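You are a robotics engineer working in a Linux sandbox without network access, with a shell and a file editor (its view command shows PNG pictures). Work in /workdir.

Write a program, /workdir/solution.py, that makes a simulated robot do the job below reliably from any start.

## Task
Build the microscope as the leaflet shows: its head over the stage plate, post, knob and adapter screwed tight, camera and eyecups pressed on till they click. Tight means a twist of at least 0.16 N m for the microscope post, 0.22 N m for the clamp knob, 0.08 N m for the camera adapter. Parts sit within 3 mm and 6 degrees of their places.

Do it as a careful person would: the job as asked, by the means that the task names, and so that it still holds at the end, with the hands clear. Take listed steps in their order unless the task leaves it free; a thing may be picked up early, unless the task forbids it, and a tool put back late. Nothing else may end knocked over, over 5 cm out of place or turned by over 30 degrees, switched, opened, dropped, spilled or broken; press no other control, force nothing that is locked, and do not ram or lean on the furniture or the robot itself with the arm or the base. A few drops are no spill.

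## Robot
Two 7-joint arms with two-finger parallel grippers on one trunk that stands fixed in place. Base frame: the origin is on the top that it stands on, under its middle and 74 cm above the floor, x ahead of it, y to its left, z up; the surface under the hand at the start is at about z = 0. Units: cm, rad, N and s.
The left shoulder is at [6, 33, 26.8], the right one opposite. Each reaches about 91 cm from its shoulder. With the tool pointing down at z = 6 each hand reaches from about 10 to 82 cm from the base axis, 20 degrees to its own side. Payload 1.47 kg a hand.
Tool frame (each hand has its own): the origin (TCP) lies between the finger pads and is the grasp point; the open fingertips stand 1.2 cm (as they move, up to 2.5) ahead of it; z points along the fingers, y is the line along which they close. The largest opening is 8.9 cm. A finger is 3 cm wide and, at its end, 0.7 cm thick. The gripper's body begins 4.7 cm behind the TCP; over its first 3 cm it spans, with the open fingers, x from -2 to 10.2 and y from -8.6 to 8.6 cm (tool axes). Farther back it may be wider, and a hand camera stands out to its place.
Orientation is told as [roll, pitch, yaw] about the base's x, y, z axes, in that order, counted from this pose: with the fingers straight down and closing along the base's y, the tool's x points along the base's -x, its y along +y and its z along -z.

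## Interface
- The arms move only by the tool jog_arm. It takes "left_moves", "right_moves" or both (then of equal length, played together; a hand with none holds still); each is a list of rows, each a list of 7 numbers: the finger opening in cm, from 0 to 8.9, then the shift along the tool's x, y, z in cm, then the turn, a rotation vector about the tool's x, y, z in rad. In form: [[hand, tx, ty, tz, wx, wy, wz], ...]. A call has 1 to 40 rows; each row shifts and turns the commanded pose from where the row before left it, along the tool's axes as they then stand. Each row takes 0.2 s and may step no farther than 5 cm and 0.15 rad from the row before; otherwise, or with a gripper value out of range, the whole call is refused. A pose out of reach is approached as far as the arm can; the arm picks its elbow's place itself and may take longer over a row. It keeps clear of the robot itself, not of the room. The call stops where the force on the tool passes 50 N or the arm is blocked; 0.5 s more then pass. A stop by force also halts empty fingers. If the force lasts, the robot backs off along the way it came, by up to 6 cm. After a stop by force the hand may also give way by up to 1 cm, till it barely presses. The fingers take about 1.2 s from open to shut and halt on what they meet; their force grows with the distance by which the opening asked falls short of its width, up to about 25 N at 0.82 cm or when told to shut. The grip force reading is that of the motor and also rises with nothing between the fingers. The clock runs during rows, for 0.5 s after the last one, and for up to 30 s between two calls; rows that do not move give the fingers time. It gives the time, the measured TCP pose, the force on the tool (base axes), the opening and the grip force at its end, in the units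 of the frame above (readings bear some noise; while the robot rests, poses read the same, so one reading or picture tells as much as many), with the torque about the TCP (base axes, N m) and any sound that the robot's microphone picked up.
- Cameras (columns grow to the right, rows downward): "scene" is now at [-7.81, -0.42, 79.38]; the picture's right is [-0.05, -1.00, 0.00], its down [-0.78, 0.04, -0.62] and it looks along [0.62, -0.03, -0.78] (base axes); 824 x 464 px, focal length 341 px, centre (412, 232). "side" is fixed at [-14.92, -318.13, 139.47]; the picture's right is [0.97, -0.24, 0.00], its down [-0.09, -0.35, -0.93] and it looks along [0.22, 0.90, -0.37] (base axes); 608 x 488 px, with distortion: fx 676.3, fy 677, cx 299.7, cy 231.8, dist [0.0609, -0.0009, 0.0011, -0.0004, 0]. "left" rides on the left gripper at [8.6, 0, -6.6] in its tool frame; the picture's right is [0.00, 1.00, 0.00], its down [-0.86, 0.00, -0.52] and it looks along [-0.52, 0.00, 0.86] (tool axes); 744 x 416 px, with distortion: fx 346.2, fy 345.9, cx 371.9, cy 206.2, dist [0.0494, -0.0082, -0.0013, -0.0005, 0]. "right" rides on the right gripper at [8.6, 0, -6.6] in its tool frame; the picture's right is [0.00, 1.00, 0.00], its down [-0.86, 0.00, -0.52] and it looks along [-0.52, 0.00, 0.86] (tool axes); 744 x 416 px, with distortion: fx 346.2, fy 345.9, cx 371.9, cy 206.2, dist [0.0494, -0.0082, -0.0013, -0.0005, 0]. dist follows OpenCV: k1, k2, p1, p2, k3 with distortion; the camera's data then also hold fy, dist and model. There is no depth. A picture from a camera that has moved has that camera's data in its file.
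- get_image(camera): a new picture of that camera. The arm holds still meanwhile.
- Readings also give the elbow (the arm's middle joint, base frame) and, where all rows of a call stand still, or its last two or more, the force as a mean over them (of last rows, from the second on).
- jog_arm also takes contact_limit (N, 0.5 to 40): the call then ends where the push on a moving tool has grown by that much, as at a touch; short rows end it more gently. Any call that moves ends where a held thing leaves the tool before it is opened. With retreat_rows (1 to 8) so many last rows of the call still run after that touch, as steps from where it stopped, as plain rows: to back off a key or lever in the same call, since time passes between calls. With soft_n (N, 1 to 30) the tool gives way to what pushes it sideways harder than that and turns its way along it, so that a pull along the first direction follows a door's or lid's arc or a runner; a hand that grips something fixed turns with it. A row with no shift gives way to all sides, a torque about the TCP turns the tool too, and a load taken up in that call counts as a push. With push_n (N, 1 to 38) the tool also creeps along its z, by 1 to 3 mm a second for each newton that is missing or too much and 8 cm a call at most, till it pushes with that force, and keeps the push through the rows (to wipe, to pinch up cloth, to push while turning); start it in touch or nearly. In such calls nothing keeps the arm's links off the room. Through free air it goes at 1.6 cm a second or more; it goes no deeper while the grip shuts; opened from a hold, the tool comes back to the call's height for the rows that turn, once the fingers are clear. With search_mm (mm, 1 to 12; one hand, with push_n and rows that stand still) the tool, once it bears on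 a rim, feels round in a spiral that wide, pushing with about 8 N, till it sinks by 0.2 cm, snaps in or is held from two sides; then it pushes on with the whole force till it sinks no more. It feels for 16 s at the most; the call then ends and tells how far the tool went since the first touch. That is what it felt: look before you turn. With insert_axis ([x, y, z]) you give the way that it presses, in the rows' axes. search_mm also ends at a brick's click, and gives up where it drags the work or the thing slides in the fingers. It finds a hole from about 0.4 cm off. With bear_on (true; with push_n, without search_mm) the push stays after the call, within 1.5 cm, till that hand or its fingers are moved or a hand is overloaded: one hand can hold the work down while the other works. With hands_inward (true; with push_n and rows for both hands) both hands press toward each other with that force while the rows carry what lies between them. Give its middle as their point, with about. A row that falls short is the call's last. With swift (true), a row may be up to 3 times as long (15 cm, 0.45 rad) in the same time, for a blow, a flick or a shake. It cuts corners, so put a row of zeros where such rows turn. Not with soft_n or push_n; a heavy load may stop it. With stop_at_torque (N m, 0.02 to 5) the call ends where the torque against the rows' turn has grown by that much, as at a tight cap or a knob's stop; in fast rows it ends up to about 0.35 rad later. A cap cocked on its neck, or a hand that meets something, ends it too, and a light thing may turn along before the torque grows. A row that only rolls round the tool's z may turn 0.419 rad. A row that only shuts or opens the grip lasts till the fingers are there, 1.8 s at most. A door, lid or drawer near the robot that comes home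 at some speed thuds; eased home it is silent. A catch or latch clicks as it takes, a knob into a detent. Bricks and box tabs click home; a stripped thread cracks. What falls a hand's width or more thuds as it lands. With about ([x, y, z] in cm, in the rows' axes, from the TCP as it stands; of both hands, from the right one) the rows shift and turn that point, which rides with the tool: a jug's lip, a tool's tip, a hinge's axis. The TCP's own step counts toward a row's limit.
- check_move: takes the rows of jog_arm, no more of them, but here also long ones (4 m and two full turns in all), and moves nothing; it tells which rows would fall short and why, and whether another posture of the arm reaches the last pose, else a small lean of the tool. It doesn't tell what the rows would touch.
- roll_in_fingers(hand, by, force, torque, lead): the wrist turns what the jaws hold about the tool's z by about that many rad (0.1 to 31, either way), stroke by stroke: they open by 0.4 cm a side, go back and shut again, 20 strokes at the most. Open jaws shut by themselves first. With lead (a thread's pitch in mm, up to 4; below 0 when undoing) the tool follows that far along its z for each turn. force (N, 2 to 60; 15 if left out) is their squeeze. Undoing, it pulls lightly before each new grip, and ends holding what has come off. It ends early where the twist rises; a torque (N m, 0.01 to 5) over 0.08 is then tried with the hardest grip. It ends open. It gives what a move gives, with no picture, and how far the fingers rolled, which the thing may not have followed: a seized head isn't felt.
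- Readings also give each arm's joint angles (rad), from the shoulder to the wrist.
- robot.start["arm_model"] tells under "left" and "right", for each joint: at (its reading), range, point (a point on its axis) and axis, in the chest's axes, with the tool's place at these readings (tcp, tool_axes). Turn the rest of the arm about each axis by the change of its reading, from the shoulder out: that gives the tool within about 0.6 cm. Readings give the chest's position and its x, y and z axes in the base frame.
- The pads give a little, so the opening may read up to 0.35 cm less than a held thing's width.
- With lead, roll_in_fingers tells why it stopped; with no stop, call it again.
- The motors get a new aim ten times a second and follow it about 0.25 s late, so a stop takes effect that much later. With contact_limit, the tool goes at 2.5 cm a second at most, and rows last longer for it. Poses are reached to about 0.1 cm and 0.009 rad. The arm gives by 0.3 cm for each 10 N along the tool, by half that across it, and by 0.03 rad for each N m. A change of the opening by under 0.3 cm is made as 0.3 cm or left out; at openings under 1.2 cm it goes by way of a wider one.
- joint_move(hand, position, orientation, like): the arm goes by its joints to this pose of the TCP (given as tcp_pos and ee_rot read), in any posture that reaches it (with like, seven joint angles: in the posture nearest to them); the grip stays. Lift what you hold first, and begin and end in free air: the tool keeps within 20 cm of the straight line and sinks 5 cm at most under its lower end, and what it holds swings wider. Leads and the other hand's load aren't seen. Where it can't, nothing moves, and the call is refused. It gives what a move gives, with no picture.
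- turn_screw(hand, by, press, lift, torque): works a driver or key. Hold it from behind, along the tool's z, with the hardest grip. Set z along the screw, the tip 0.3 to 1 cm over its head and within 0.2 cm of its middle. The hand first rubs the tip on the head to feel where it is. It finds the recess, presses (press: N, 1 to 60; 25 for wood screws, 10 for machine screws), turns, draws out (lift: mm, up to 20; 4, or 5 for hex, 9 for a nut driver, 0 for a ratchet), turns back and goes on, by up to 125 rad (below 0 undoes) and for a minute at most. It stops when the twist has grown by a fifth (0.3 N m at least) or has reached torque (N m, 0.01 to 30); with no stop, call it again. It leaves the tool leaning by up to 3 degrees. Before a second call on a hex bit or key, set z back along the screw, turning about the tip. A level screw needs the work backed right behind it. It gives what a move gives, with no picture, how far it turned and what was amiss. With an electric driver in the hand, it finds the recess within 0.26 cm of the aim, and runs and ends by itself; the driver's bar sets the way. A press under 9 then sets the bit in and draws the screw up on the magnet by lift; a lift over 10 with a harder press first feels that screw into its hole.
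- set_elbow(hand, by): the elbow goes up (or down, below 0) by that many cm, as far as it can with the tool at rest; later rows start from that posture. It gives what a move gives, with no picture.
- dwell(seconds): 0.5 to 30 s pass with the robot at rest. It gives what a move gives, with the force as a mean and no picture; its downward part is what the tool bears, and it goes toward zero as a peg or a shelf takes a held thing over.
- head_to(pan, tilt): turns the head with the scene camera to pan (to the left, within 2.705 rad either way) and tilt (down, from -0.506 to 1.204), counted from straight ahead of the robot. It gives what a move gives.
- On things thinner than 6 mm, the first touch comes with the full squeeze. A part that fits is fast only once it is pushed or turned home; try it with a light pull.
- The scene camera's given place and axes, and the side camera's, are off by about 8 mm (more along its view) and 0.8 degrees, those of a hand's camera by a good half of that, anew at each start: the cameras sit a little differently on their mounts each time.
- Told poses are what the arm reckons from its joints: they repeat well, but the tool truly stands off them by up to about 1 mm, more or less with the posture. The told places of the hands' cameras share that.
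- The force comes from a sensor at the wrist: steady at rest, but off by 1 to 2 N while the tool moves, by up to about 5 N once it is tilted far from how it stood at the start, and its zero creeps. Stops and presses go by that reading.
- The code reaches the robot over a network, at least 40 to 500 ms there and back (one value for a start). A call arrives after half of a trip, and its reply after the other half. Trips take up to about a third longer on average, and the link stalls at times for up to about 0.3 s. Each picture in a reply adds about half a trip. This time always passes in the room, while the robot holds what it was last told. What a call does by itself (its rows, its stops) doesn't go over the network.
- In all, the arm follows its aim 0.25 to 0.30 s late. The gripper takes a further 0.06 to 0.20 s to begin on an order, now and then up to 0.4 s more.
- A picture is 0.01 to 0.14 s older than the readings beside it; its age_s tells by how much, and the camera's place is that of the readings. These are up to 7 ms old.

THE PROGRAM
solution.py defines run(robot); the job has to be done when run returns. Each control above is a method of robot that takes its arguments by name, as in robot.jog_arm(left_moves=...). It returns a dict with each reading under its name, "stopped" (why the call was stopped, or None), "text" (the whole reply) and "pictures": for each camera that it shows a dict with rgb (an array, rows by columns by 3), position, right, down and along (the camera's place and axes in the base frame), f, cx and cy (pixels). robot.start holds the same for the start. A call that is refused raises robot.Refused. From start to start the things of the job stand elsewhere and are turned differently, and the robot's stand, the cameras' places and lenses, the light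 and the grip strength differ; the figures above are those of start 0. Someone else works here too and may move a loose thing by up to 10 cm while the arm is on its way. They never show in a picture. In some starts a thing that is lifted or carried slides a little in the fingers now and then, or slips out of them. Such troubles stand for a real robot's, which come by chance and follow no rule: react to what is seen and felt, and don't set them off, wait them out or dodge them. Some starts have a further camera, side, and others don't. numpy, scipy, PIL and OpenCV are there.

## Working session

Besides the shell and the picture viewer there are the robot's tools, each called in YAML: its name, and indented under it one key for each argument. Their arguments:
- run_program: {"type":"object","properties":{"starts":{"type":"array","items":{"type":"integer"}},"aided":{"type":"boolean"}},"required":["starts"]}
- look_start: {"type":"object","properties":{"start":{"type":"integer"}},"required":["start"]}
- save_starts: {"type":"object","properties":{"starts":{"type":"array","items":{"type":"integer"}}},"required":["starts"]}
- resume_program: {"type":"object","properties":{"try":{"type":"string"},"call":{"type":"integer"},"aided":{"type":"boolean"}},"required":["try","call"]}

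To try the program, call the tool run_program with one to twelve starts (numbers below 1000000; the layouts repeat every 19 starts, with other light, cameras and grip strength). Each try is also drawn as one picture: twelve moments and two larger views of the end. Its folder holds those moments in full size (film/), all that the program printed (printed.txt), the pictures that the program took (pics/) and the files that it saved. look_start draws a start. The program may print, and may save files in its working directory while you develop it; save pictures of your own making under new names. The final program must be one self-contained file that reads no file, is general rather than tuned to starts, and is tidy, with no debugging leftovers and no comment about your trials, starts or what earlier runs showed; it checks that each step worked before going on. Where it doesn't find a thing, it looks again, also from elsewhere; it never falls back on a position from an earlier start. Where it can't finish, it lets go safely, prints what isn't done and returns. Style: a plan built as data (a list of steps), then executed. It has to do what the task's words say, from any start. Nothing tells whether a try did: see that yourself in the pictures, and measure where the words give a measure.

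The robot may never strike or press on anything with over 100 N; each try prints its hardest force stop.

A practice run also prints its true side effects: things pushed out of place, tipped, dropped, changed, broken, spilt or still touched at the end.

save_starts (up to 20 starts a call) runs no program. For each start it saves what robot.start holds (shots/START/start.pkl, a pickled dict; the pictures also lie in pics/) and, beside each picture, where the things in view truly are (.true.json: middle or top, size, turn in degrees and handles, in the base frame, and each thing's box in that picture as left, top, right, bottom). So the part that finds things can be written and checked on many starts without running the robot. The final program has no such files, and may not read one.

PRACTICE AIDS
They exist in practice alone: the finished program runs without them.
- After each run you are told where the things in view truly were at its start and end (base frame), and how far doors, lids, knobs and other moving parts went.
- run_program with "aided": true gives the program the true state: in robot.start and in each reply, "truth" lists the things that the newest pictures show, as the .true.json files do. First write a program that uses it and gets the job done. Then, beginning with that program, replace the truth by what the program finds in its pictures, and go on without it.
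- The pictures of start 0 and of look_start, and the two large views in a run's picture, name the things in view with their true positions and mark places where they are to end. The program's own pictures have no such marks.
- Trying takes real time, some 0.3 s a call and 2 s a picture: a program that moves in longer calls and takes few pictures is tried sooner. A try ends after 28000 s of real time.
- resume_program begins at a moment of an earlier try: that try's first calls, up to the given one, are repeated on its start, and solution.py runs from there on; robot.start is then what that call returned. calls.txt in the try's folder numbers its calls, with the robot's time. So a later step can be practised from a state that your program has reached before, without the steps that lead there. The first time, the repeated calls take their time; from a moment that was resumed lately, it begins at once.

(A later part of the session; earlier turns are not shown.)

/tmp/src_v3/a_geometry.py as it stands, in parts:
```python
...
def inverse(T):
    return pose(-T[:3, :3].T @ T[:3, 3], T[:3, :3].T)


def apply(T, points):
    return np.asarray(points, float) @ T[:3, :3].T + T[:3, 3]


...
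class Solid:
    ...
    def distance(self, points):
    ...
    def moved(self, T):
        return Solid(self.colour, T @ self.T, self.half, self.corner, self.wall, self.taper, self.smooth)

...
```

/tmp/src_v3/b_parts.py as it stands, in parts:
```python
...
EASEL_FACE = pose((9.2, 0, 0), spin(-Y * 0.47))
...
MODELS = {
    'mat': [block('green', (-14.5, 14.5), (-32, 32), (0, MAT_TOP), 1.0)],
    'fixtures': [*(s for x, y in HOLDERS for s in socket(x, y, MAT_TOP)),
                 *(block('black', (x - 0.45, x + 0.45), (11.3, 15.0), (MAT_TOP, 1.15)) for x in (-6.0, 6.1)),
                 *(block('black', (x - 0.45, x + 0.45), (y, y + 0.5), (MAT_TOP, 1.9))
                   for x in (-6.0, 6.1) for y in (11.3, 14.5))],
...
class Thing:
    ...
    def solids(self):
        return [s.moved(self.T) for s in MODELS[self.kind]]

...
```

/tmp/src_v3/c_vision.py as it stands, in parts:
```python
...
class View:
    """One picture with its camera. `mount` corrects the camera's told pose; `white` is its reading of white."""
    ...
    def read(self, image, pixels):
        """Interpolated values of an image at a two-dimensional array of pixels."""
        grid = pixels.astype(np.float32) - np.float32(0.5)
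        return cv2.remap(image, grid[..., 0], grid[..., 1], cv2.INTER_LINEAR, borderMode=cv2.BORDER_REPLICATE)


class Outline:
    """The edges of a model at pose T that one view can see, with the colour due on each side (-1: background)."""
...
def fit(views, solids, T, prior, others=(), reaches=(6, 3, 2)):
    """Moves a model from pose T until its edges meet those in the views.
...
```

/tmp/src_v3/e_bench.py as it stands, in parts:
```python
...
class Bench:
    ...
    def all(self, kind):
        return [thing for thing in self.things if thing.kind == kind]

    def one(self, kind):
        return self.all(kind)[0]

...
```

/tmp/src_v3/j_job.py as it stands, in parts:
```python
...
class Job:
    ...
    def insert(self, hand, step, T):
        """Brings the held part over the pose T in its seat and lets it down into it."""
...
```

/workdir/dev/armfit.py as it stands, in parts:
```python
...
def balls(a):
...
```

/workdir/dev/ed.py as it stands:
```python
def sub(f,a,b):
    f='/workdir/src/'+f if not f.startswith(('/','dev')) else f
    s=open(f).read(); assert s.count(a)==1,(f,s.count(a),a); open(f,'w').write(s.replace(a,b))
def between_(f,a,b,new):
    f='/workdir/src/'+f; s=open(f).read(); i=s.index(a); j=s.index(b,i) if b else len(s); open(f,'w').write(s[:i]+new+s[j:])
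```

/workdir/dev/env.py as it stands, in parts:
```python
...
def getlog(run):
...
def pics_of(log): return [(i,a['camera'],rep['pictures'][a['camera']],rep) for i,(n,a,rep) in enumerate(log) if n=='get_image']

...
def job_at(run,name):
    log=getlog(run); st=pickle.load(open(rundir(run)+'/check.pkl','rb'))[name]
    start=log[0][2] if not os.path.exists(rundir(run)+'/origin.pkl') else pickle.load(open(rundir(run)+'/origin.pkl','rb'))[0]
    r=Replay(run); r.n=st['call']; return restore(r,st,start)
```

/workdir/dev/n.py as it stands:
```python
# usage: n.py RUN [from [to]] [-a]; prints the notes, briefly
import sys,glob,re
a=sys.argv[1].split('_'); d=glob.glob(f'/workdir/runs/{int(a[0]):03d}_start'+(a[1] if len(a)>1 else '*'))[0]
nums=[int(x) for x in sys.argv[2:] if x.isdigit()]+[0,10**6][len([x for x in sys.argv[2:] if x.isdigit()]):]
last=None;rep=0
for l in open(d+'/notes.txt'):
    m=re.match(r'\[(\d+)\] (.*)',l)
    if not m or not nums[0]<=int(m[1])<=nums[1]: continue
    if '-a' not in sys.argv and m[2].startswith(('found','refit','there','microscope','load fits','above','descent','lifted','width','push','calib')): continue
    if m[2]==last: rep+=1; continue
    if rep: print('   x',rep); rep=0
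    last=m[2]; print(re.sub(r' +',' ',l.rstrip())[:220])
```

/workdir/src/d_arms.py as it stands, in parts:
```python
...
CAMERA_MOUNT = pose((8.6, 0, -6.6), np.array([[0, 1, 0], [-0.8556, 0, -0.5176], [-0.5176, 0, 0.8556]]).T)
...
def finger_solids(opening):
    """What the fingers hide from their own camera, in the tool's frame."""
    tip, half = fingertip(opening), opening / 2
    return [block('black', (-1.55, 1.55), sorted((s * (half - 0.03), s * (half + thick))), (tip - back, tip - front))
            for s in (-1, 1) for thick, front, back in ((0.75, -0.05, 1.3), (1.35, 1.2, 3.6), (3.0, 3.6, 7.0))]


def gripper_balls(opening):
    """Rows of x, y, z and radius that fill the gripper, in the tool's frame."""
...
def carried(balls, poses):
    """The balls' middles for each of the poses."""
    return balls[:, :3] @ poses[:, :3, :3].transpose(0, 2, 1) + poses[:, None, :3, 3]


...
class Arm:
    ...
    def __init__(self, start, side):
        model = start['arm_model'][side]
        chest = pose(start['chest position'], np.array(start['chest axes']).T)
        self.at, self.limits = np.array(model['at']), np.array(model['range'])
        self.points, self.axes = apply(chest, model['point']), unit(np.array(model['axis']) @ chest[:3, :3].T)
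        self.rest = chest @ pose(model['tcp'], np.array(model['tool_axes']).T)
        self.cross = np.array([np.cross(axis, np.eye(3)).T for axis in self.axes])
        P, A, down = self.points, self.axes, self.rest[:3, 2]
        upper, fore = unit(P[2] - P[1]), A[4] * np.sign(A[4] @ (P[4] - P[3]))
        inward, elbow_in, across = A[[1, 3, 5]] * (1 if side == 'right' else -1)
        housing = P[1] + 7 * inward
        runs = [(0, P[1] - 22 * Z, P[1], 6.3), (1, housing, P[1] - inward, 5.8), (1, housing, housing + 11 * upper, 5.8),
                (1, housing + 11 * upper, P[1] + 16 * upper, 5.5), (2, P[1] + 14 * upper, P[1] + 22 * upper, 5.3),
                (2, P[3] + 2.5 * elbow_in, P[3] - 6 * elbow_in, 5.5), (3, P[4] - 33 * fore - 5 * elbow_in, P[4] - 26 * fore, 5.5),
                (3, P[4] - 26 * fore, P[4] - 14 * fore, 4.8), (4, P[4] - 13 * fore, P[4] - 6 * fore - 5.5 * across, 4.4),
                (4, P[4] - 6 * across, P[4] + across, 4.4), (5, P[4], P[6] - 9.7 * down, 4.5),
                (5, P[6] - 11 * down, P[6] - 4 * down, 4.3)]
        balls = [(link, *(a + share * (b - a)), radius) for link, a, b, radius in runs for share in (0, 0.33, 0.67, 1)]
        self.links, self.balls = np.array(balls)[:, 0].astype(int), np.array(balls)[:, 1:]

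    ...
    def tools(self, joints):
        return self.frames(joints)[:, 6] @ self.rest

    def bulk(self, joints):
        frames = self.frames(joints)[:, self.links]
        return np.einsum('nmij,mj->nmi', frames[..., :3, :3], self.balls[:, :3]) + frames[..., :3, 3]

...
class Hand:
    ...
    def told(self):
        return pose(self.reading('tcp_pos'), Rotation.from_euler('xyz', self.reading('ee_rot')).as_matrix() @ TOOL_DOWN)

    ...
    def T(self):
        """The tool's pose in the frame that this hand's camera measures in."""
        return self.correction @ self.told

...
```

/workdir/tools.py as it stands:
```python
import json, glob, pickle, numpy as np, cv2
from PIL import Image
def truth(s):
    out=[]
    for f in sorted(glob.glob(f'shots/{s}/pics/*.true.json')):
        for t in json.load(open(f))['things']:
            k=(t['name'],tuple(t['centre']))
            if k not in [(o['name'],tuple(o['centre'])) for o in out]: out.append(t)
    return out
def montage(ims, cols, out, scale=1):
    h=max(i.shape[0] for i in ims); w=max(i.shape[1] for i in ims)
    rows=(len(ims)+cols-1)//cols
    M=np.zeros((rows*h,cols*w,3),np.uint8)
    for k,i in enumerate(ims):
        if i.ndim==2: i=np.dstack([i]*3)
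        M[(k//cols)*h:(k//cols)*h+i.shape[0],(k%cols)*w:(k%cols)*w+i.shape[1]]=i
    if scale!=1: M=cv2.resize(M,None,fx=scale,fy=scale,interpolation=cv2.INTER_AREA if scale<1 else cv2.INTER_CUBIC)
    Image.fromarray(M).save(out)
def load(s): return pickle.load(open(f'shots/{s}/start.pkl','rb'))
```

View /workdir/pics/m1.png

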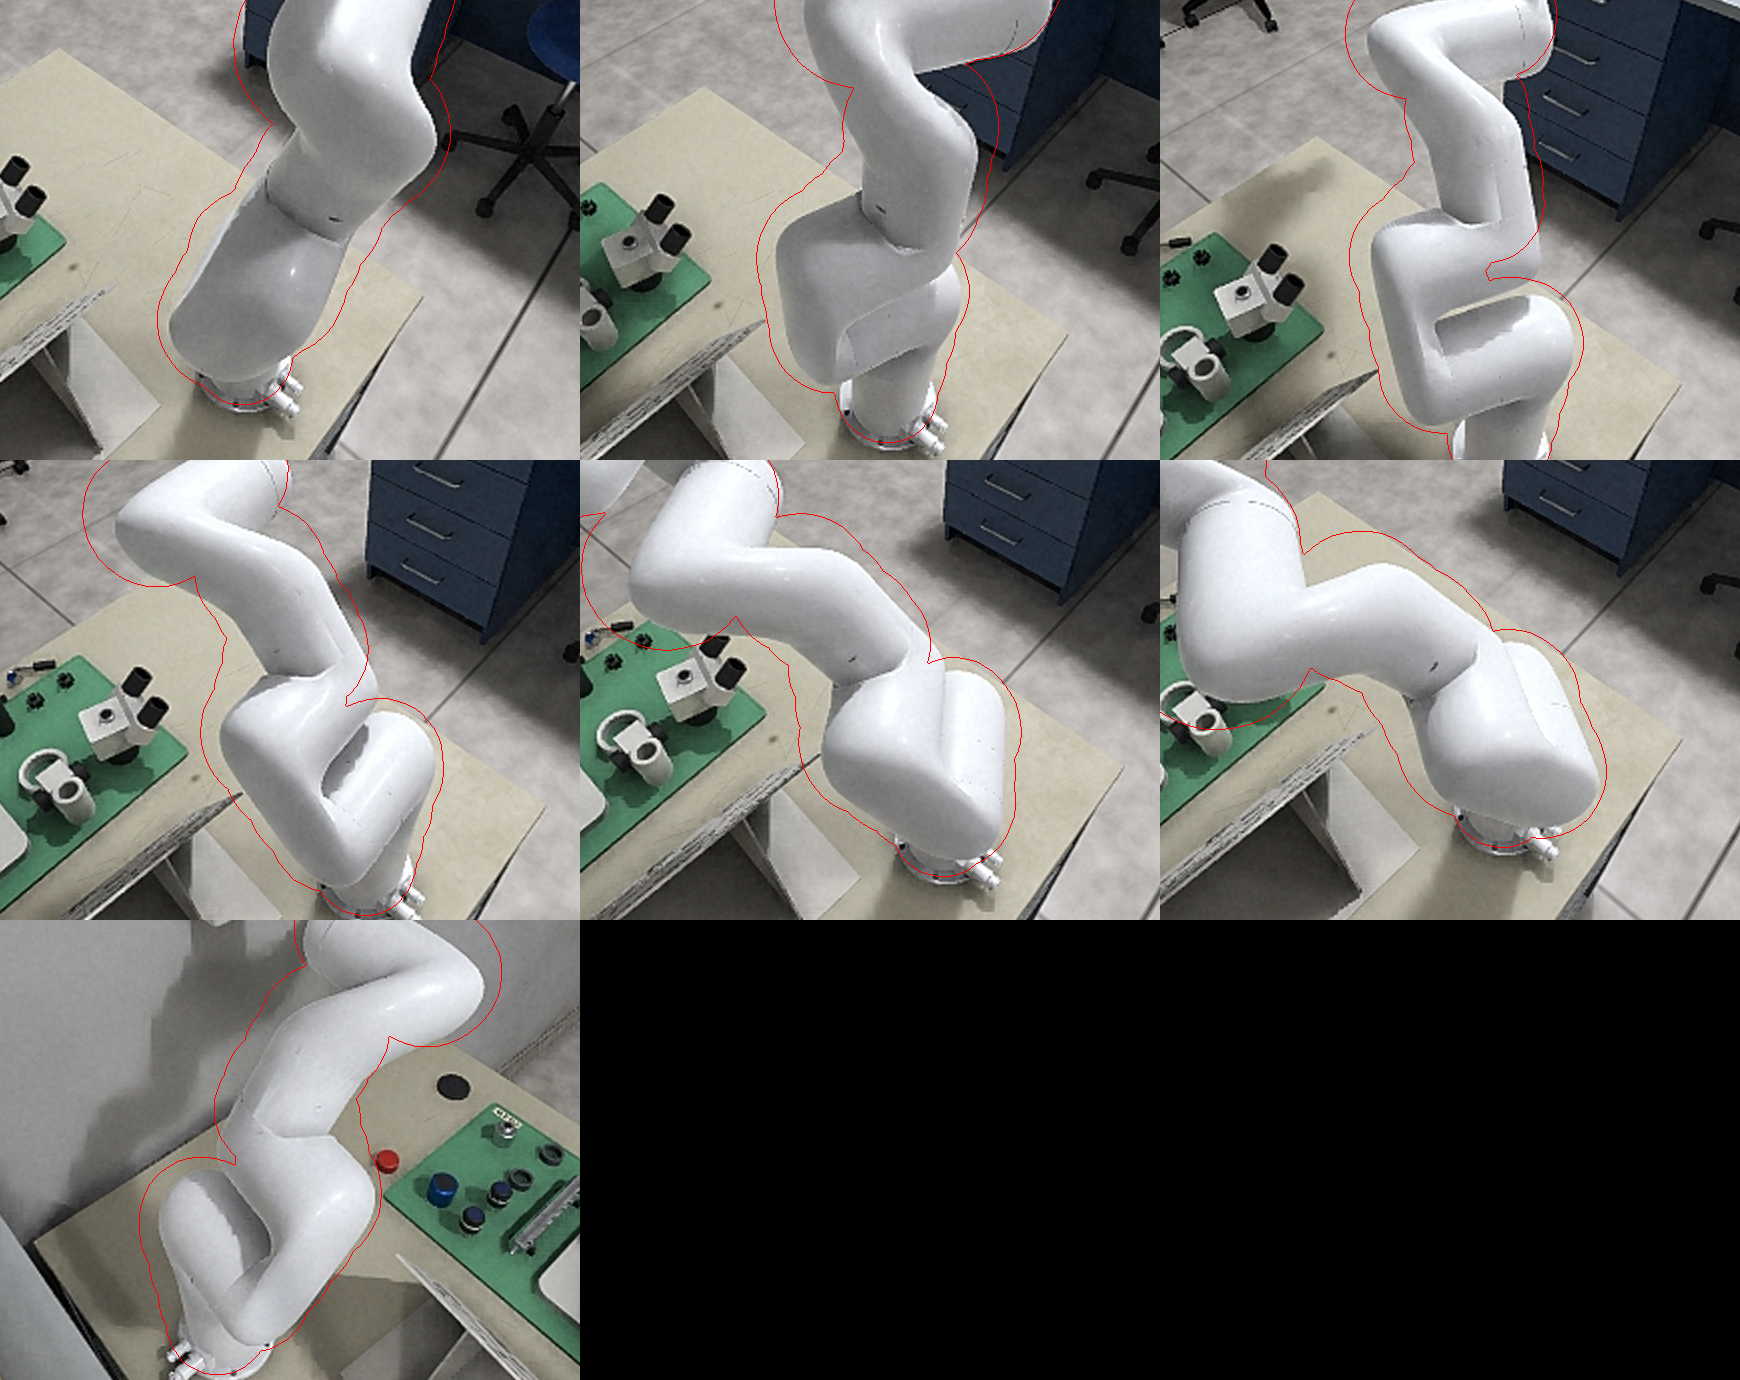

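View /workdir/pics/m2.png

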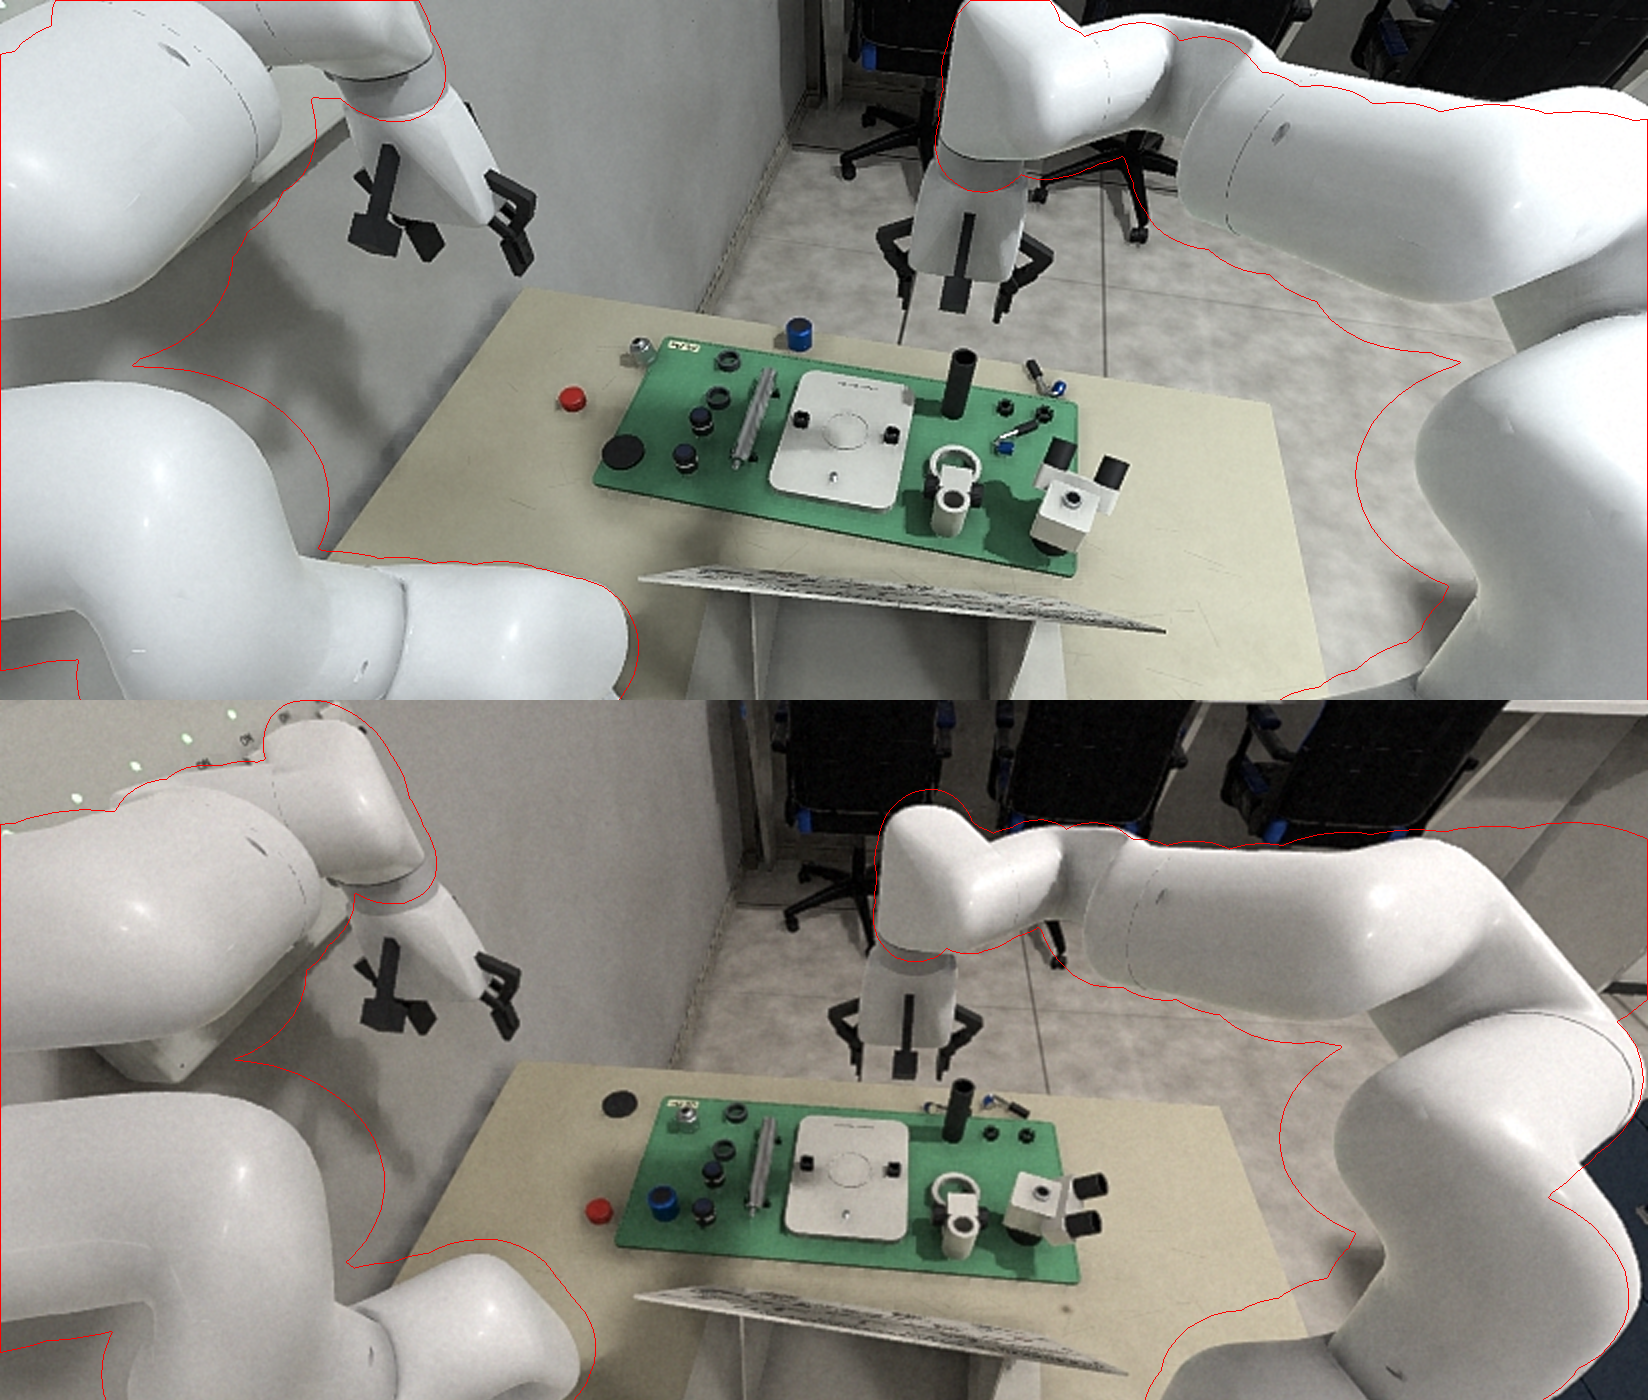

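```bash
cd /workdir && python3 - <<'E'
exec(open('dev/ed.py').read())
sub('d_arms.py',"(2, P[1] + 14 * upper, P[1] + 22 * upper, 5.3)","(2, P[1] + 12.5 * upper, P[1] + 22 * upper, 5.3)")
E
python3 dev/t17.py 21_39 21_40 21_41 2>&1 | grep -v room; cat dev/t10.py
```

```text
21_39 leaflet [24.12  2.26 13.2 ] 6.423348516982027 []
   left leaflet call 117 jog_arm 0.81 link 1 [10.77 24.94 30.78] [ 0.19  1.   -0.    0.86  0.16  1.9   0.25]
   left leaflet call 104 jog_arm 1.12 link 1 [14.46 22.95 33.05] [ 0.69  1.12  0.05  1.11  1.2   0.62 -1.8 ]
   left leaflet call 382 jog_arm 1.67 link 1 [10.48 27.24 29.82] [-0.38  0.59  0.04  1.83  0.49  0.81  0.87]
   left leaflet call 403 joint_move 1.92 link 1 [10.47 25.4  31.87] [ 0.12  0.81 -0.    1.12  0.02  1.23  0.64]
   left leaflet least 0.81
   right leaflet least 4.55
21_40 leaflet [23.86 -2.17 13.2 ] -4.242852871274815 []
   left leaflet least 5.12
   right leaflet call 139 jog_arm 1.27 link 1 [ 11.3  -25.55  31.25] [ 0.08  0.92 -0.    1.29  0.66  1.17  1.9 ]
   right leaflet call 86 joint_move 1.29 link 1 [ 12.73 -26.87  31.33] [-0.14  0.91 -0.    1.14 -0.06  1.83 -0.16]
   right leaflet call 197 joint_move 1.30 link 1 [ 10.65 -27.77  26.8 ] [-0.73 -0.2  -0.02  2.28  0.31  1.38  0.72]
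   right leaflet call 66 joint_move 1.41 link 1 [ 10.55 -24.96  31.06] [ 0.19  0.95  0.02  0.95 -0.15  1.44 -0.73]
   right leaflet least 1.27
21_41 leaflet [23.7  -6.96 13.2 ] -2.1636394388674307 [([21.1, -6.8, 13.3], 88.0)]
   left leaflet least 7.52
   right leaflet call 42 joint_move 0.55 link 1 [  9.78 -27.12  26.79] [-0.57 -0.48  0.    1.94  0.    1.68  1.79]
   right leaflet call 506 joint_move 0.58 link 1 [  9.75 -27.1   26.79] [-0.56 -0.48  0.    1.94  0.    1.68  1.8 ]
   right leaflet call 464 joint_move 0.58 link 1 [  9.75 -27.1   26.79] [-0.56 -0.48  0.    1.94  0.    1.68  1.8 ]
   right leaflet call 411 joint_move 0.58 link 1 [  9.75 -27.1   26.79] [-0.56 -0.48  0.    1.94  0.    1.68  1.8 ]
   right leaflet least 0.55
from env import *
from t8 import world
import time
for s in map(int,sys.argv[1:]) if sys.argv[1:] else range(19):
    bench=world(s)
    if not bench: continue
    t0=time.time(); done={'base':bench.one('base')}; line=''
    for step in PLAN[:int(os.environ.get('N',14))]:
        goal=done[step.host].T@step.seat; lead=goal[:3,2]*(step.depth+1.5); line+=f' {step.kind[:4]}:'
        for k in range(5):
            things=[t for t in bench.all(step.kind) if not t.built]
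            w=next_leg(bench,things,goal,lead,step.join=='screw')
            if w.cost<0: line+=f'[{w.thing.kind}]'
            if not np.isfinite(w.cost): line+='FAIL'; break
            line+=f"{w.hand.side[0].upper()}{np.degrees(np.arccos(-w.grip.T[2,2])):.0f}/{w.cost:.0f}"
            if w.T is goal: break
            w.thing.T=w.T; line+='^' if w.in_seat else '>'
        th=w.thing if w.thing.kind==step.kind else things[0]
        th.T=goal; th.built=True; done[step.name]=th
    print(s,line,'%.0fs'%(time.time()-t0),flush=True)
```

```bash
cd /workdir && cat > dev/t18.py <<'E'
from env import *
run=sys.argv[1]
job=job_at(run,'stage plate'); b=job.bench; log=getlog(run); leaf=b.one('leaflet'); print(leaf.T[:3,3], apply(leaf.T@EASEL_FACE,[(0,-21,29.7),(0,21,29.7)]))
h=b.hands[1]
idx=[i for i,(n,a,r) in enumerate(log) if isinstance(r,dict) and f'{h.side}_joint angles' in r]
Q=np.array([log[i][2][f'{h.side}_joint angles'] for i in idx])
Qi=np.vstack([Q[:-1]+s*(Q[1:]-Q[:-1]) for s in (0.25,0.5,0.75,1)]); ii=np.tile(idx[1:],4)
B=h.arm.bulk(Qi); m=h.arm.links>0
d=np.min([s.distance(B[:,m])-h.arm.balls[m,3] for s in leaf.solids()],0); dm=d.min(1); seen=[]
for k in np.argsort(dm):
    if dm[k]<2.0 and all(np.abs(Qi[k,:2]-j).max()>0.15 for j in seen):
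        seen.append(Qi[k,:2]); print(ii[k],log[ii[k]][0],'%.2f'%dm[k],d[k].argmin(),B[k,m][d[k].argmin()],Qi[k],log[ii[k]][2].get('right_wrist_force'))
E
python3 dev/t18.py 21_41; cat runs/021_start41/printed.txt | head; ls runs/021_start41; grep -i -n "leaflet" runs/021_start41/*.txt runs/021_start41/*.json 2>/dev/null | cut -c1-300 | head
```

```text
[21.32 -6.86  0.  ] [[ 16.27 -27.7   26.47]
 [ 17.86  14.27  26.49]]
42 joint_move 0.55 0 [  9.78 -27.12  26.79] [-0.57 -0.48  0.    1.94  0.    1.68  1.79] [0.2, -0.4, 0.7]
115 joint_move 0.67 6 [ 12.21 -26.5   31.52] [-0.08  0.87 -0.02  1.21 -0.09  1.79 -0.08] [0.0, 0.0, 0.8]
364 joint_move 1.41 0 [  8.93 -26.65  26.79] [-0.43 -0.33  0.    1.86 -0.01  1.58  0.19] [-0.1, -0.6, -0.2]
156 jog_arm 1.50 5 [  9.62 -26.63  29.69] [-0.21  0.65  0.04  1.72  0.36  0.87 -2.01] [0.0, -0.8, 0.6]
144 joint_move 1.52 0 [  8.82 -26.6   26.79] [-0.41  0.24  0.04  2.3   0.98  0.93 -0.94] [-0.1, -0.2, 0.6]
151 joint_move 1.86 5 [  9.38 -26.65  30.  ] [-0.25  0.49  0.04  1.85  0.53  0.95 -1.71] [-0.2, -0.4, -0.2]
The microscope is built.
cpu 112
calls.txt
check.pkl
film
film.png
log.pkl
notes.txt
pics
printed.txt
solution.py
```

```bash
cd /workdir && cat > dev/t19.py <<'E'
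from env import *
run=sys.argv[1]
job=job_at(run,'stage plate'); b=job.bench; log=getlog(run); leaf=b.one('leaflet'); H={h.side:h for h in b.hands}
for i,c,p,rep in pics_of(log):
    if c=='scene': continue
    v=View(p,H[c].mount,H[c].white); v.tool=v.told@inverse(CAMERA_MOUNT); v.screens=[s.moved(v.tool) for s in finger_solids(rep[c+'_grip_width'])]
    o=Outline(v,MODELS['leaflet'],leaf.T)
    if len(o.points)<150: continue
    T,st=fit([v],MODELS['leaflet'],leaf.T,np.array([1,0.01,0.01,0.001,0.001,0.05]),(),(14,8,4,2))
    print(i,c,len(o.points),(apply(T,[(0,-21,0),(0,21,0)])-apply(leaf.T,[(0,-21,0),(0,21,0)]))[:,0],'%.2f'%st)
E
python3 dev/t19.py 21_41 | head -60
```

```text
Traceback (most recent call last):
  File "/workdir/dev/t19.py", line 6, in <module>
    v=View(p,H[c].mount,H[c].white); v.tool=v.told@inverse(CAMERA_MOUNT); v.screens=[s.moved(v.tool) for s in finger_solids(rep[c+'_grip_width'])]
                                                                                                                            ~~~^^^^^^^^^^^^^^^^^
KeyError: 'right_grip_width'
```

```bash
cd /workdir && sed -i "s/finger_solids(rep\[c+'_grip_width'\])/finger_solids(8.9)/" dev/t19.py && python3 dev/t19.py 21_41 | head -70
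```

```text
13 right 200 [-0.1   0.02] 0.50
89 right 175 [ 0.27 -0.58] 0.40
116 right 180 [-0.57 -3.25] 0.27
136 right 163 [ 0.51 -0.13] 0.40
141 right 178 [0.76 0.53] 0.13
187 right 151 [ 0.56 -0.2 ] 0.51
209 right 208 [ 0.02 -0.37] 0.14
211 right 222 [ 0.54 -0.23] 0.42
214 right 157 [ 0.4  -0.46] 0.31
218 right 214 [ 1.19 -0.1 ] 0.47
227 right 182 [0.96 0.13] 0.74
229 right 166 [0.82 0.06] 0.58
251 right 153 [1.09 0.3 ] 0.49
254 right 269 [ 0.95 -0.08] 0.52
261 left 221 [ 0.34 -0.51] 0.50
280 left 172 [ 0.76 -0.1 ] 0.68
282 left 289 [ 0.61 -0.21] 0.36
297 left 224 [ 0.69 -0.2 ] 0.50
307 left 263 [ 0.69 -0.19] 0.40
324 left 259 [-0.68  0.67] 0.03
334 left 239 [ 0.71 -0.16] 0.48
336 left 219 [ 0.68 -0.33] 0.40
351 left 248 [ 0.5  -0.34] 0.35
361 left 284 [ 0.61 -0.25] 0.40
380 right 192 [0.87 0.01] 0.37
393 right 247 [0.94 0.11] 0.57
399 left 204 [-1.23  0.14] 0.37
404 left 167 [-2.43 -1.09] 0.41
419 left 177 [ 0.63 -0.25] 0.49
422 left 155 [ 0.69 -0.14] 0.49
427 left 164 [-2.7  -0.29] 0.35
437 left 166 [ 0.59 -1.42] 0.15
444 left 205 [ 0.67 -0.3 ] 0.24
475 left 181 [ 0.6  -0.24] 0.43
482 left 160 [-3.02 -0.46] 0.33
493 left 280 [-1.94  1.29] 0.13
505 left 160 [ 0.6  -0.31] 0.22
507 left 157 [ 0.41 -0.4 ] 0.19
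```

```bash
cd /workdir && cat > dev/t20.py <<'E'
from env import *
run=sys.argv[1]; a,c=map(int,sys.argv[2:4])
job=job_at(run,'stage plate'); b=job.bench; log=getlog(run); leaf=b.one('leaflet'); h=b.hands[1]; last=None
for i in range(a,c):
    n,k,r=log[i]
    if isinstance(r,dict) and 'right_joint angles' in r:
        q=np.array(r['right_joint angles'])
        if last is not None:
            Q=np.linspace(last,q,20); B=h.arm.bulk(Q); d=np.min([s.distance(B)-h.arm.balls[:,3] for s in leaf.solids()],0)
            G=gripper_balls(8.9); dg=np.min([s.distance(carried(G,h.arm.tools(Q)))-G[:,3] for s in leaf.solids()],0)
            kk,bb=np.unravel_index(d.argmin(),d.shape)
            print(i,n,k.get('hand',''),q,r['right_tcp_pos'],r['right_elbow'],'arm %.2f ball %d at %d; grip %.2f'%(d.min(),bb,kk,dg.min()))
        last=q
E
python3 dev/t20.py 21_41 205 228;  python3 dev/n.py 21_41 200 230
```

```text
206 joint_move right [ 0.43  0.65  0.02  1.12 -0.25  1.73 -0.59] [59.02, -14.83, 22.59] [25.9, -23.8, 46.9] arm 5.11 ball 3 at 0; grip 19.02
208 joint_move right [ 0.02  0.44 -0.01  1.38  0.12  1.52  0.52] [60.91, -29.64, 24.7] [23.09, -32.7, 51.12] arm 3.68 ball 9 at 19; grip 30.97
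210 joint_move right [0.09 0.02 0.07 1.99 0.   1.13 0.17] [53.1, -25.05, 23.78] [11.71, -32.08, 56.0] arm 3.68 ball 9 at 0; grip 29.53
212 jog_arm  [ 0.09  0.05  0.07  2.06 -0.01  1.03  0.17] [52.9, -25.18, 20.22] [12.52, -31.99, 55.82] arm 4.75 ball 5 at 16; grip 27.75
213 jog_arm  [ 0.09  0.09  0.07  2.11 -0.01  0.94  0.17] [52.97, -25.12, 16.79] [13.78, -31.89, 55.51] arm 4.75 ball 5 at 16; grip 26.26
215 jog_arm  [ 0.09  0.09  0.07  2.11 -0.01  0.94  0.17] [52.96, -25.12, 16.84] [13.78, -31.89, 55.51] arm 4.75 ball 5 at 0; grip 26.24
216 jog_arm  [ 0.09  0.03  0.07  2.03 -0.    1.08  0.16] [52.94, -25.14, 21.81] [12.1, -32.02, 55.9] arm 4.74 ball 5 at 19; grip 26.24
217 joint_move right [ 0.74  0.17  0.01  1.89  0.    1.09 -0.04] [43.79, 2.15, 21.04] [13.39, -26.21, 54.81] arm 4.74 ball 5 at 0; grip 16.48
219 jog_arm  [ 0.73  0.17  0.01  1.91 -0.    1.06 -0.04] [43.78, 1.93, 20.02] [13.59, -26.1, 54.72] arm 5.11 ball 3 at 0; grip 16.00
220 jog_arm  [ 0.73  0.18  0.01  1.93 -0.01  1.03 -0.04] [43.74, 1.98, 18.9] [13.79, -25.9, 54.6] arm 5.11 ball 3 at 0; grip 15.40
221 jog_arm  [ 0.73  0.18  0.01  1.93 -0.01  1.03 -0.04] [43.74, 1.99, 18.9] [13.79, -25.9, 54.6] arm 5.11 ball 3 at 0; grip 15.40
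222 roll_in_fingers right [ 0.69  0.18  0.06  1.94 -0.01  1.01  2.77] [43.74, 1.96, 18.47] [13.9, -26.1, 54.6] arm 5.11 ball 3 at 0; grip 13.87
223 roll_in_fingers right [ 0.45  0.2   0.32  1.94 -0.07  1.02 -0.13] [43.72, 1.94, 18.42] [14.91, -26.89, 54.61] arm 5.11 ball 3 at 0; grip 13.81
224 jog_arm  [ 0.45  0.2   0.32  1.94 -0.07  1.02 -0.13] [43.72, 1.94, 18.43] [14.91, -26.89, 54.61] arm 5.11 ball 3 at 0; grip 14.86
225 jog_arm  [ 0.45  0.14  0.32  1.81 -0.04  1.21 -0.15] [43.68, 1.92, 25.52] [13.3, -27.71, 55.2] arm 5.11 ball 3 at 0; grip 14.86
226 joint_move right [ 0.41  0.02  0.32  1.91  0.07  1.   -0.35] [44.76, 3.45, 28.71] [10.52, -29.19, 55.99] arm 5.11 ball 3 at 0; grip 18.16
[202] put down [0.02 0.09 0.1 ] [-1.2 1.3 0.8]
[204] leg post 0.01 right 0 [43.82 2.09 2.29] True
   x 1
[217] == post hover t 434.50
[218] load post [0.02 0. 0.03] [ 0. -0.01 0. ] sight -0.06 0.44
[221] press [0.04 0.14 0.44] [-0.7 -0.9 3.1] 2.49
[222] roll 18.50 None
[223] roll 0.02 the twist at the wrist rose to the torque asked for
[229] seated post [-0.04 -0.01 -0.07] [-0.08 -0. -0. ] 0.50
[229] == sleeve t 534.30
[229] leg sleeve 1.15 right 2 [43.85 2.07 2.2 ] True
```

```bash
cd /workdir && python3 dev/t20.py 21_41 0 60 | cut -c1-150; python3 - <<'E'
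import sys; sys.path.insert(0,'/workdir/dev')
from env import *
for s in range(19):
    tr=truth(s); l=[t for t in tr if 'leaflet' in t['name']]; b=[t for t in tr if 'base' in t['name']][0]
    if l: print(s,l[0]['centre'],l[0]['yaw'],b['centre'],np.array(l[0]['centre'])-b['centre'])
E
```

```text
1 joint_move left [ 0.67 -0.12  0.06  2.01  0.01  1.25 -2.42] [39.04, -3.37, 28.29] [7.19, -31.58, 56.49] arm 5.11 ball 3 at 0; grip 14.01
2 joint_move left [ 0.67 -0.12  0.06  2.01  0.01  1.25 -2.42] [39.05, -3.38, 28.29] [7.19, -31.7, 56.5] arm 5.11 ball 3 at 0; grip 14.01
3 joint_move right [ 0.68  0.2   0.05  1.71 -0.1   1.33 -0.03] [45.63, -0.59, 25.45] [14.3, -26.01, 54.51] arm 5.11 ball 3 at 0; grip 14.06
4 joint_move right [ 0.76  0.52 -0.04  1.4  -0.19  1.41  2.34] [51.52, 1.48, 20.27] [19.9, -20.11, 49.7] arm 5.11 ball 3 at 0; grip 20.07
6 joint_move right [ 0.69  0.26  0.01  1.85 -0.24  0.84  0.85] [52.47, 2.46, 20.3] [15.72, -24.91, 53.8] arm 5.11 ball 3 at 0; grip 21.44
8 joint_move right [ 0.53  0.29  0.09  1.8   0.25  0.91 -1.1 ] [51.53, 3.54, 20.32] [17.29, -25.88, 53.41] arm 5.11 ball 3 at 0; grip 21.46
10 joint_move right [ 0.28 -0.03 -0.04  1.97  0.29  1.15 -1.44] [51.69, -16.24, 27.89] [10.19, -32.02, 56.3] arm 5.11 ball 3 at 0; grip 21.50
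12 joint_move right [ 0.35 -0.32  0.    2.33 -0.07  0.97  0.38] [45.46, -19.95, 25.54] [2.12, -34.4, 56.31] arm 5.11 ball 3 at 0; grip 21.81
14 joint_move right [ 0.23  0.01  0.06  1.89 -0.27  1.33  1.93] [51.77, -25.52, 27.91] [11.21, -31.51, 56.09] arm 5.11 ball 3 at 0; grip 21.81
16 joint_move right [ 0.16  0.13  0.13  1.79 -0.13  1.33 -0.46] [53.65, -21.72, 25.56] [14.71, -30.92, 55.2] arm 5.06 ball 5 at 19; grip 25.99
17 joint_move right [ 0.27  0.26  0.02  1.68  0.03  1.32 -2.87] [55.59, -17.86, 23.38] [18.0, -29.61, 53.79] arm 5.06 ball 5 at 0; grip 27.52
19 joint_move right [-0.56 -0.48 -0.01  1.94  0.    1.68 -2.14] [32.88, -50.02, 42.0] [-1.6, -28.3, 55.19] arm 0.61 ball 4 at 19; grip 27.97
20 joint_move left [-0.56 -0.48  0.    1.94 -0.    1.68 -2.13] [33.0, -49.97, 41.99] [-1.6, -28.3, 55.19] arm 0.61 ball 4 at 0; grip 27.97
21 joint_move left [-0.56 -0.48  0.    1.94 -0.    1.68 -2.13] [32.99, -49.97, 41.98] [-1.6, -28.3, 55.19] arm 0.61 ball 4 at 0; grip 28.01
23 joint_move left [-0.56 -0.48  0.    1.94 -0.    1.68 -2.13] [32.99, -49.96, 41.99] [-1.6, -28.3, 55.19] arm 0.61 ball 4 at 0; grip 28.01
25 joint_move left [-0.56 -0.48  0.    1.94 -0.    1.68 -2.13] [33.0, -49.97, 41.99] [-1.6, -28.3, 55.19] arm 0.61 ball 4 at 0; grip 28.01
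27 joint_move left [-0.56 -0.48 -0.    1.94 -0.    1.68 -2.13] [33.01, -49.94, 41.98] [-1.6, -28.3, 55.19] arm 0.61 ball 4 at 0; grip 27.97
29 joint_move left [-0.56 -0.48 -0.    1.94 -0.    1.68 -2.13] [33.0, -49.96, 41.98] [-1.6, -28.3, 55.19] arm 0.62 ball 4 at 0; grip 27.97
31 joint_move left [-0.56 -0.48 -0.    1.94 -0.    1.68 -2.13] [33.0, -49.96, 41.98] [-1.6, -28.3, 55.19] arm 0.62 ball 4 at 0; grip 28.00
33 joint_move left [-0.56 -0.48 -0.    1.94 -0.    1.68 -2.13] [33.0, -49.96, 41.98] [-1.6, -28.3, 55.19] arm 0.62 ball 4 at 0; grip 28.00
35 joint_move left [-0.56 -0.48 -0.    1.94 -0.    1.68 -2.13] [33.0, -49.94, 41.98] [-1.6, -28.3, 55.19] arm 0.62 ball 4 at 0; grip 28.00
36 joint_move right [ 0.21  0.1   0.12  1.69  0.04  1.26 -1.27] [56.15, -15.3, 31.98] [13.7, -30.72, 55.51] arm 0.62 ball 4 at 0; grip 28.00
37 joint_move right [ 1.19  0.67  0.    1.44  0.11  0.83 -0.44] [29.97, 30.8, 13.09] [14.3, -12.4, 46.61] arm 5.00 ball 7 at 19; grip 10.60
39 joint_move right [ 1.03  0.56 -0.    1.7   0.57  0.74  1.67] [33.67, 24.18, 10.54] [16.4, -15.81, 48.69] arm 5.00 ball 7 at 0; grip 4.06
41 joint_move right [ 0.26  0.04 -0.03  1.82  0.29  1.21  1.73] [54.29, -15.75, 30.09] [12.2, -31.5, 55.91] arm 5.11 ball 3 at 0; grip 4.25
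42 joint_move right [-0.57 -0.48  0.    1.94  0.    1.68  1.79] [32.94, -50.08, 42.04] [-1.6, -28.19, 55.21] arm 0.55 ball 4 at 19; grip 27.01
43 joint_move left [-0.57 -0.48  0.    1.94  0.    1.68  1.79] [32.95, -49.99, 41.99] [-1.49, -28.21, 55.19] arm 0.55 ball 4 at 0; grip 26.88
45 joint_move left [-0.57 -0.48  0.    1.94  0.    1.68  1.79] [32.95, -49.98, 41.99] [-1.49, -28.21, 55.19] arm 0.56 ball 4 at 0; grip 26.88
47 joint_move left [-0.57 -0.48  0.    1.94  0.    1.68  1.79] [32.95, -49.98, 41.99] [-1.49, -28.21, 55.19] arm 0.56 ball 4 at 2; grip 26.88
48 jog_arm  [-0.57 -0.48  0.    1.94  0.    1.68  1.79] [32.95, -49.99, 41.99] [-1.49, -28.21, 55.19] arm 0.56 ball 4 at 17; grip 26.88
49 joint_move right [0.29 0.15 0.   1.64 0.09 1.32 1.82] [56.37, -15.5, 31.08] [15.11, -30.2, 54.99] arm 0.56 ball 4 at 0; grip 26.88
50 joint_move right [1.15 0.78 0.01 1.32 0.18 0.96 1.84] [30.63, 29.81, 9.44] [15.92, -10.79, 43.9] arm 5.03 ball 7 at 19; grip 7.45
52 jog_arm  [1.15 0.87 0.02 1.27 0.19 0.94 1.84] [30.38, 30.5, 5.95] [16.5, -9.49, 41.8] arm 5.03 ball 7 at 0; grip 7.89
53 jog_arm  [1.16 0.94 0.02 1.24 0.18 0.91 1.84] [30.07, 30.99, 2.51] [16.69, -8.41, 39.8] arm 4.63 ball 16 at 19; grip 8.63
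55 jog_arm  [1.16 0.94 0.02 1.25 0.18 0.9  1.84] [30.08, 30.94, 2.51] [16.7, -8.5, 39.89] arm 4.63 ball 16 at 0; grip 9.33
56 jog_arm  [1.16 0.86 0.01 1.23 0.18 0.99 1.86] [30.14, 30.98, 7.5] [16.2, -9.48, 41.9] arm 4.64 ball 16 at 0; grip 9.15
57 joint_move right [ 0.55  0.69 -0.02  1.27  0.1   1.26  0.87] [59.38, 0.77, 15.55] [25.29, -21.2, 46.2] arm 5.02 ball 7 at 0; grip 7.89
58 joint_move right [-0.08  0.51 -0.02  1.3  -0.01  1.53 -0.09] [62.21, -38.62, 23.52] [24.82, -34.6, 49.81] arm 2.80 ball 9 at 19; grip 29.26
59 joint_move right [-0.08  0.64 -0.02  1.56 -0.01  1.14 -0.09] [62.24, -38.52, 7.54] [27.7, -34.8, 47.1] arm 2.33 ball 9 at 19; grip 32.04
0 [25.8, -18.7, 13.3] 90.0 [51.5, -8.0, 2.2] [-25.7 -10.7  11.1]
3 [21.1, -6.8, 13.3] 88.0 [51.5, 2.0, 2.2] [-30.4  -8.8  11.1]
4 [20.7, 3.4, 13.3] 82.0 [51.5, 2.0, 2.2] [-30.8   1.4  11.1]
5 [23.2, 0.3, 13.3] 89.0 [51.5, -8.0, 2.2] [-28.3   8.3  11.1]
7 [21.0, -2.6, 13.3] 93.0 [51.5, 2.0, 2.2] [-30.5  -4.6  11.1]
8 [21.3, -6.0, 13.3] 93.0 [51.5, -8.0, 2.2] [-30.2   2.   11.1]
9 [19.6, -5.6, 13.3] 89.0 [46.5, 2.0, 2.2] [-26.9  -7.6  11.1]
11 [19.9, -3.5, 13.3] 79.0 [51.5, 2.0, 2.2] [-31.6  -5.5  11.1]
12 [20.1, -0.4, 13.3] 80.0 [51.5, -3.0, 2.2] [-31.4   2.6  11.1]
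13 [22.0, -1.2, 13.3] 92.0 [51.5, -8.0, 2.2] [-29.5   6.8  11.1]
14 [20.3, 2.7, 13.3] 79.0 [51.5, 2.0, 2.2] [-31.2   0.7  11.1]
18 [22.7, -13.1, 13.3] 91.0 [51.5, -8.0, 2.2] [-28.8  -5.1  11.1]
```

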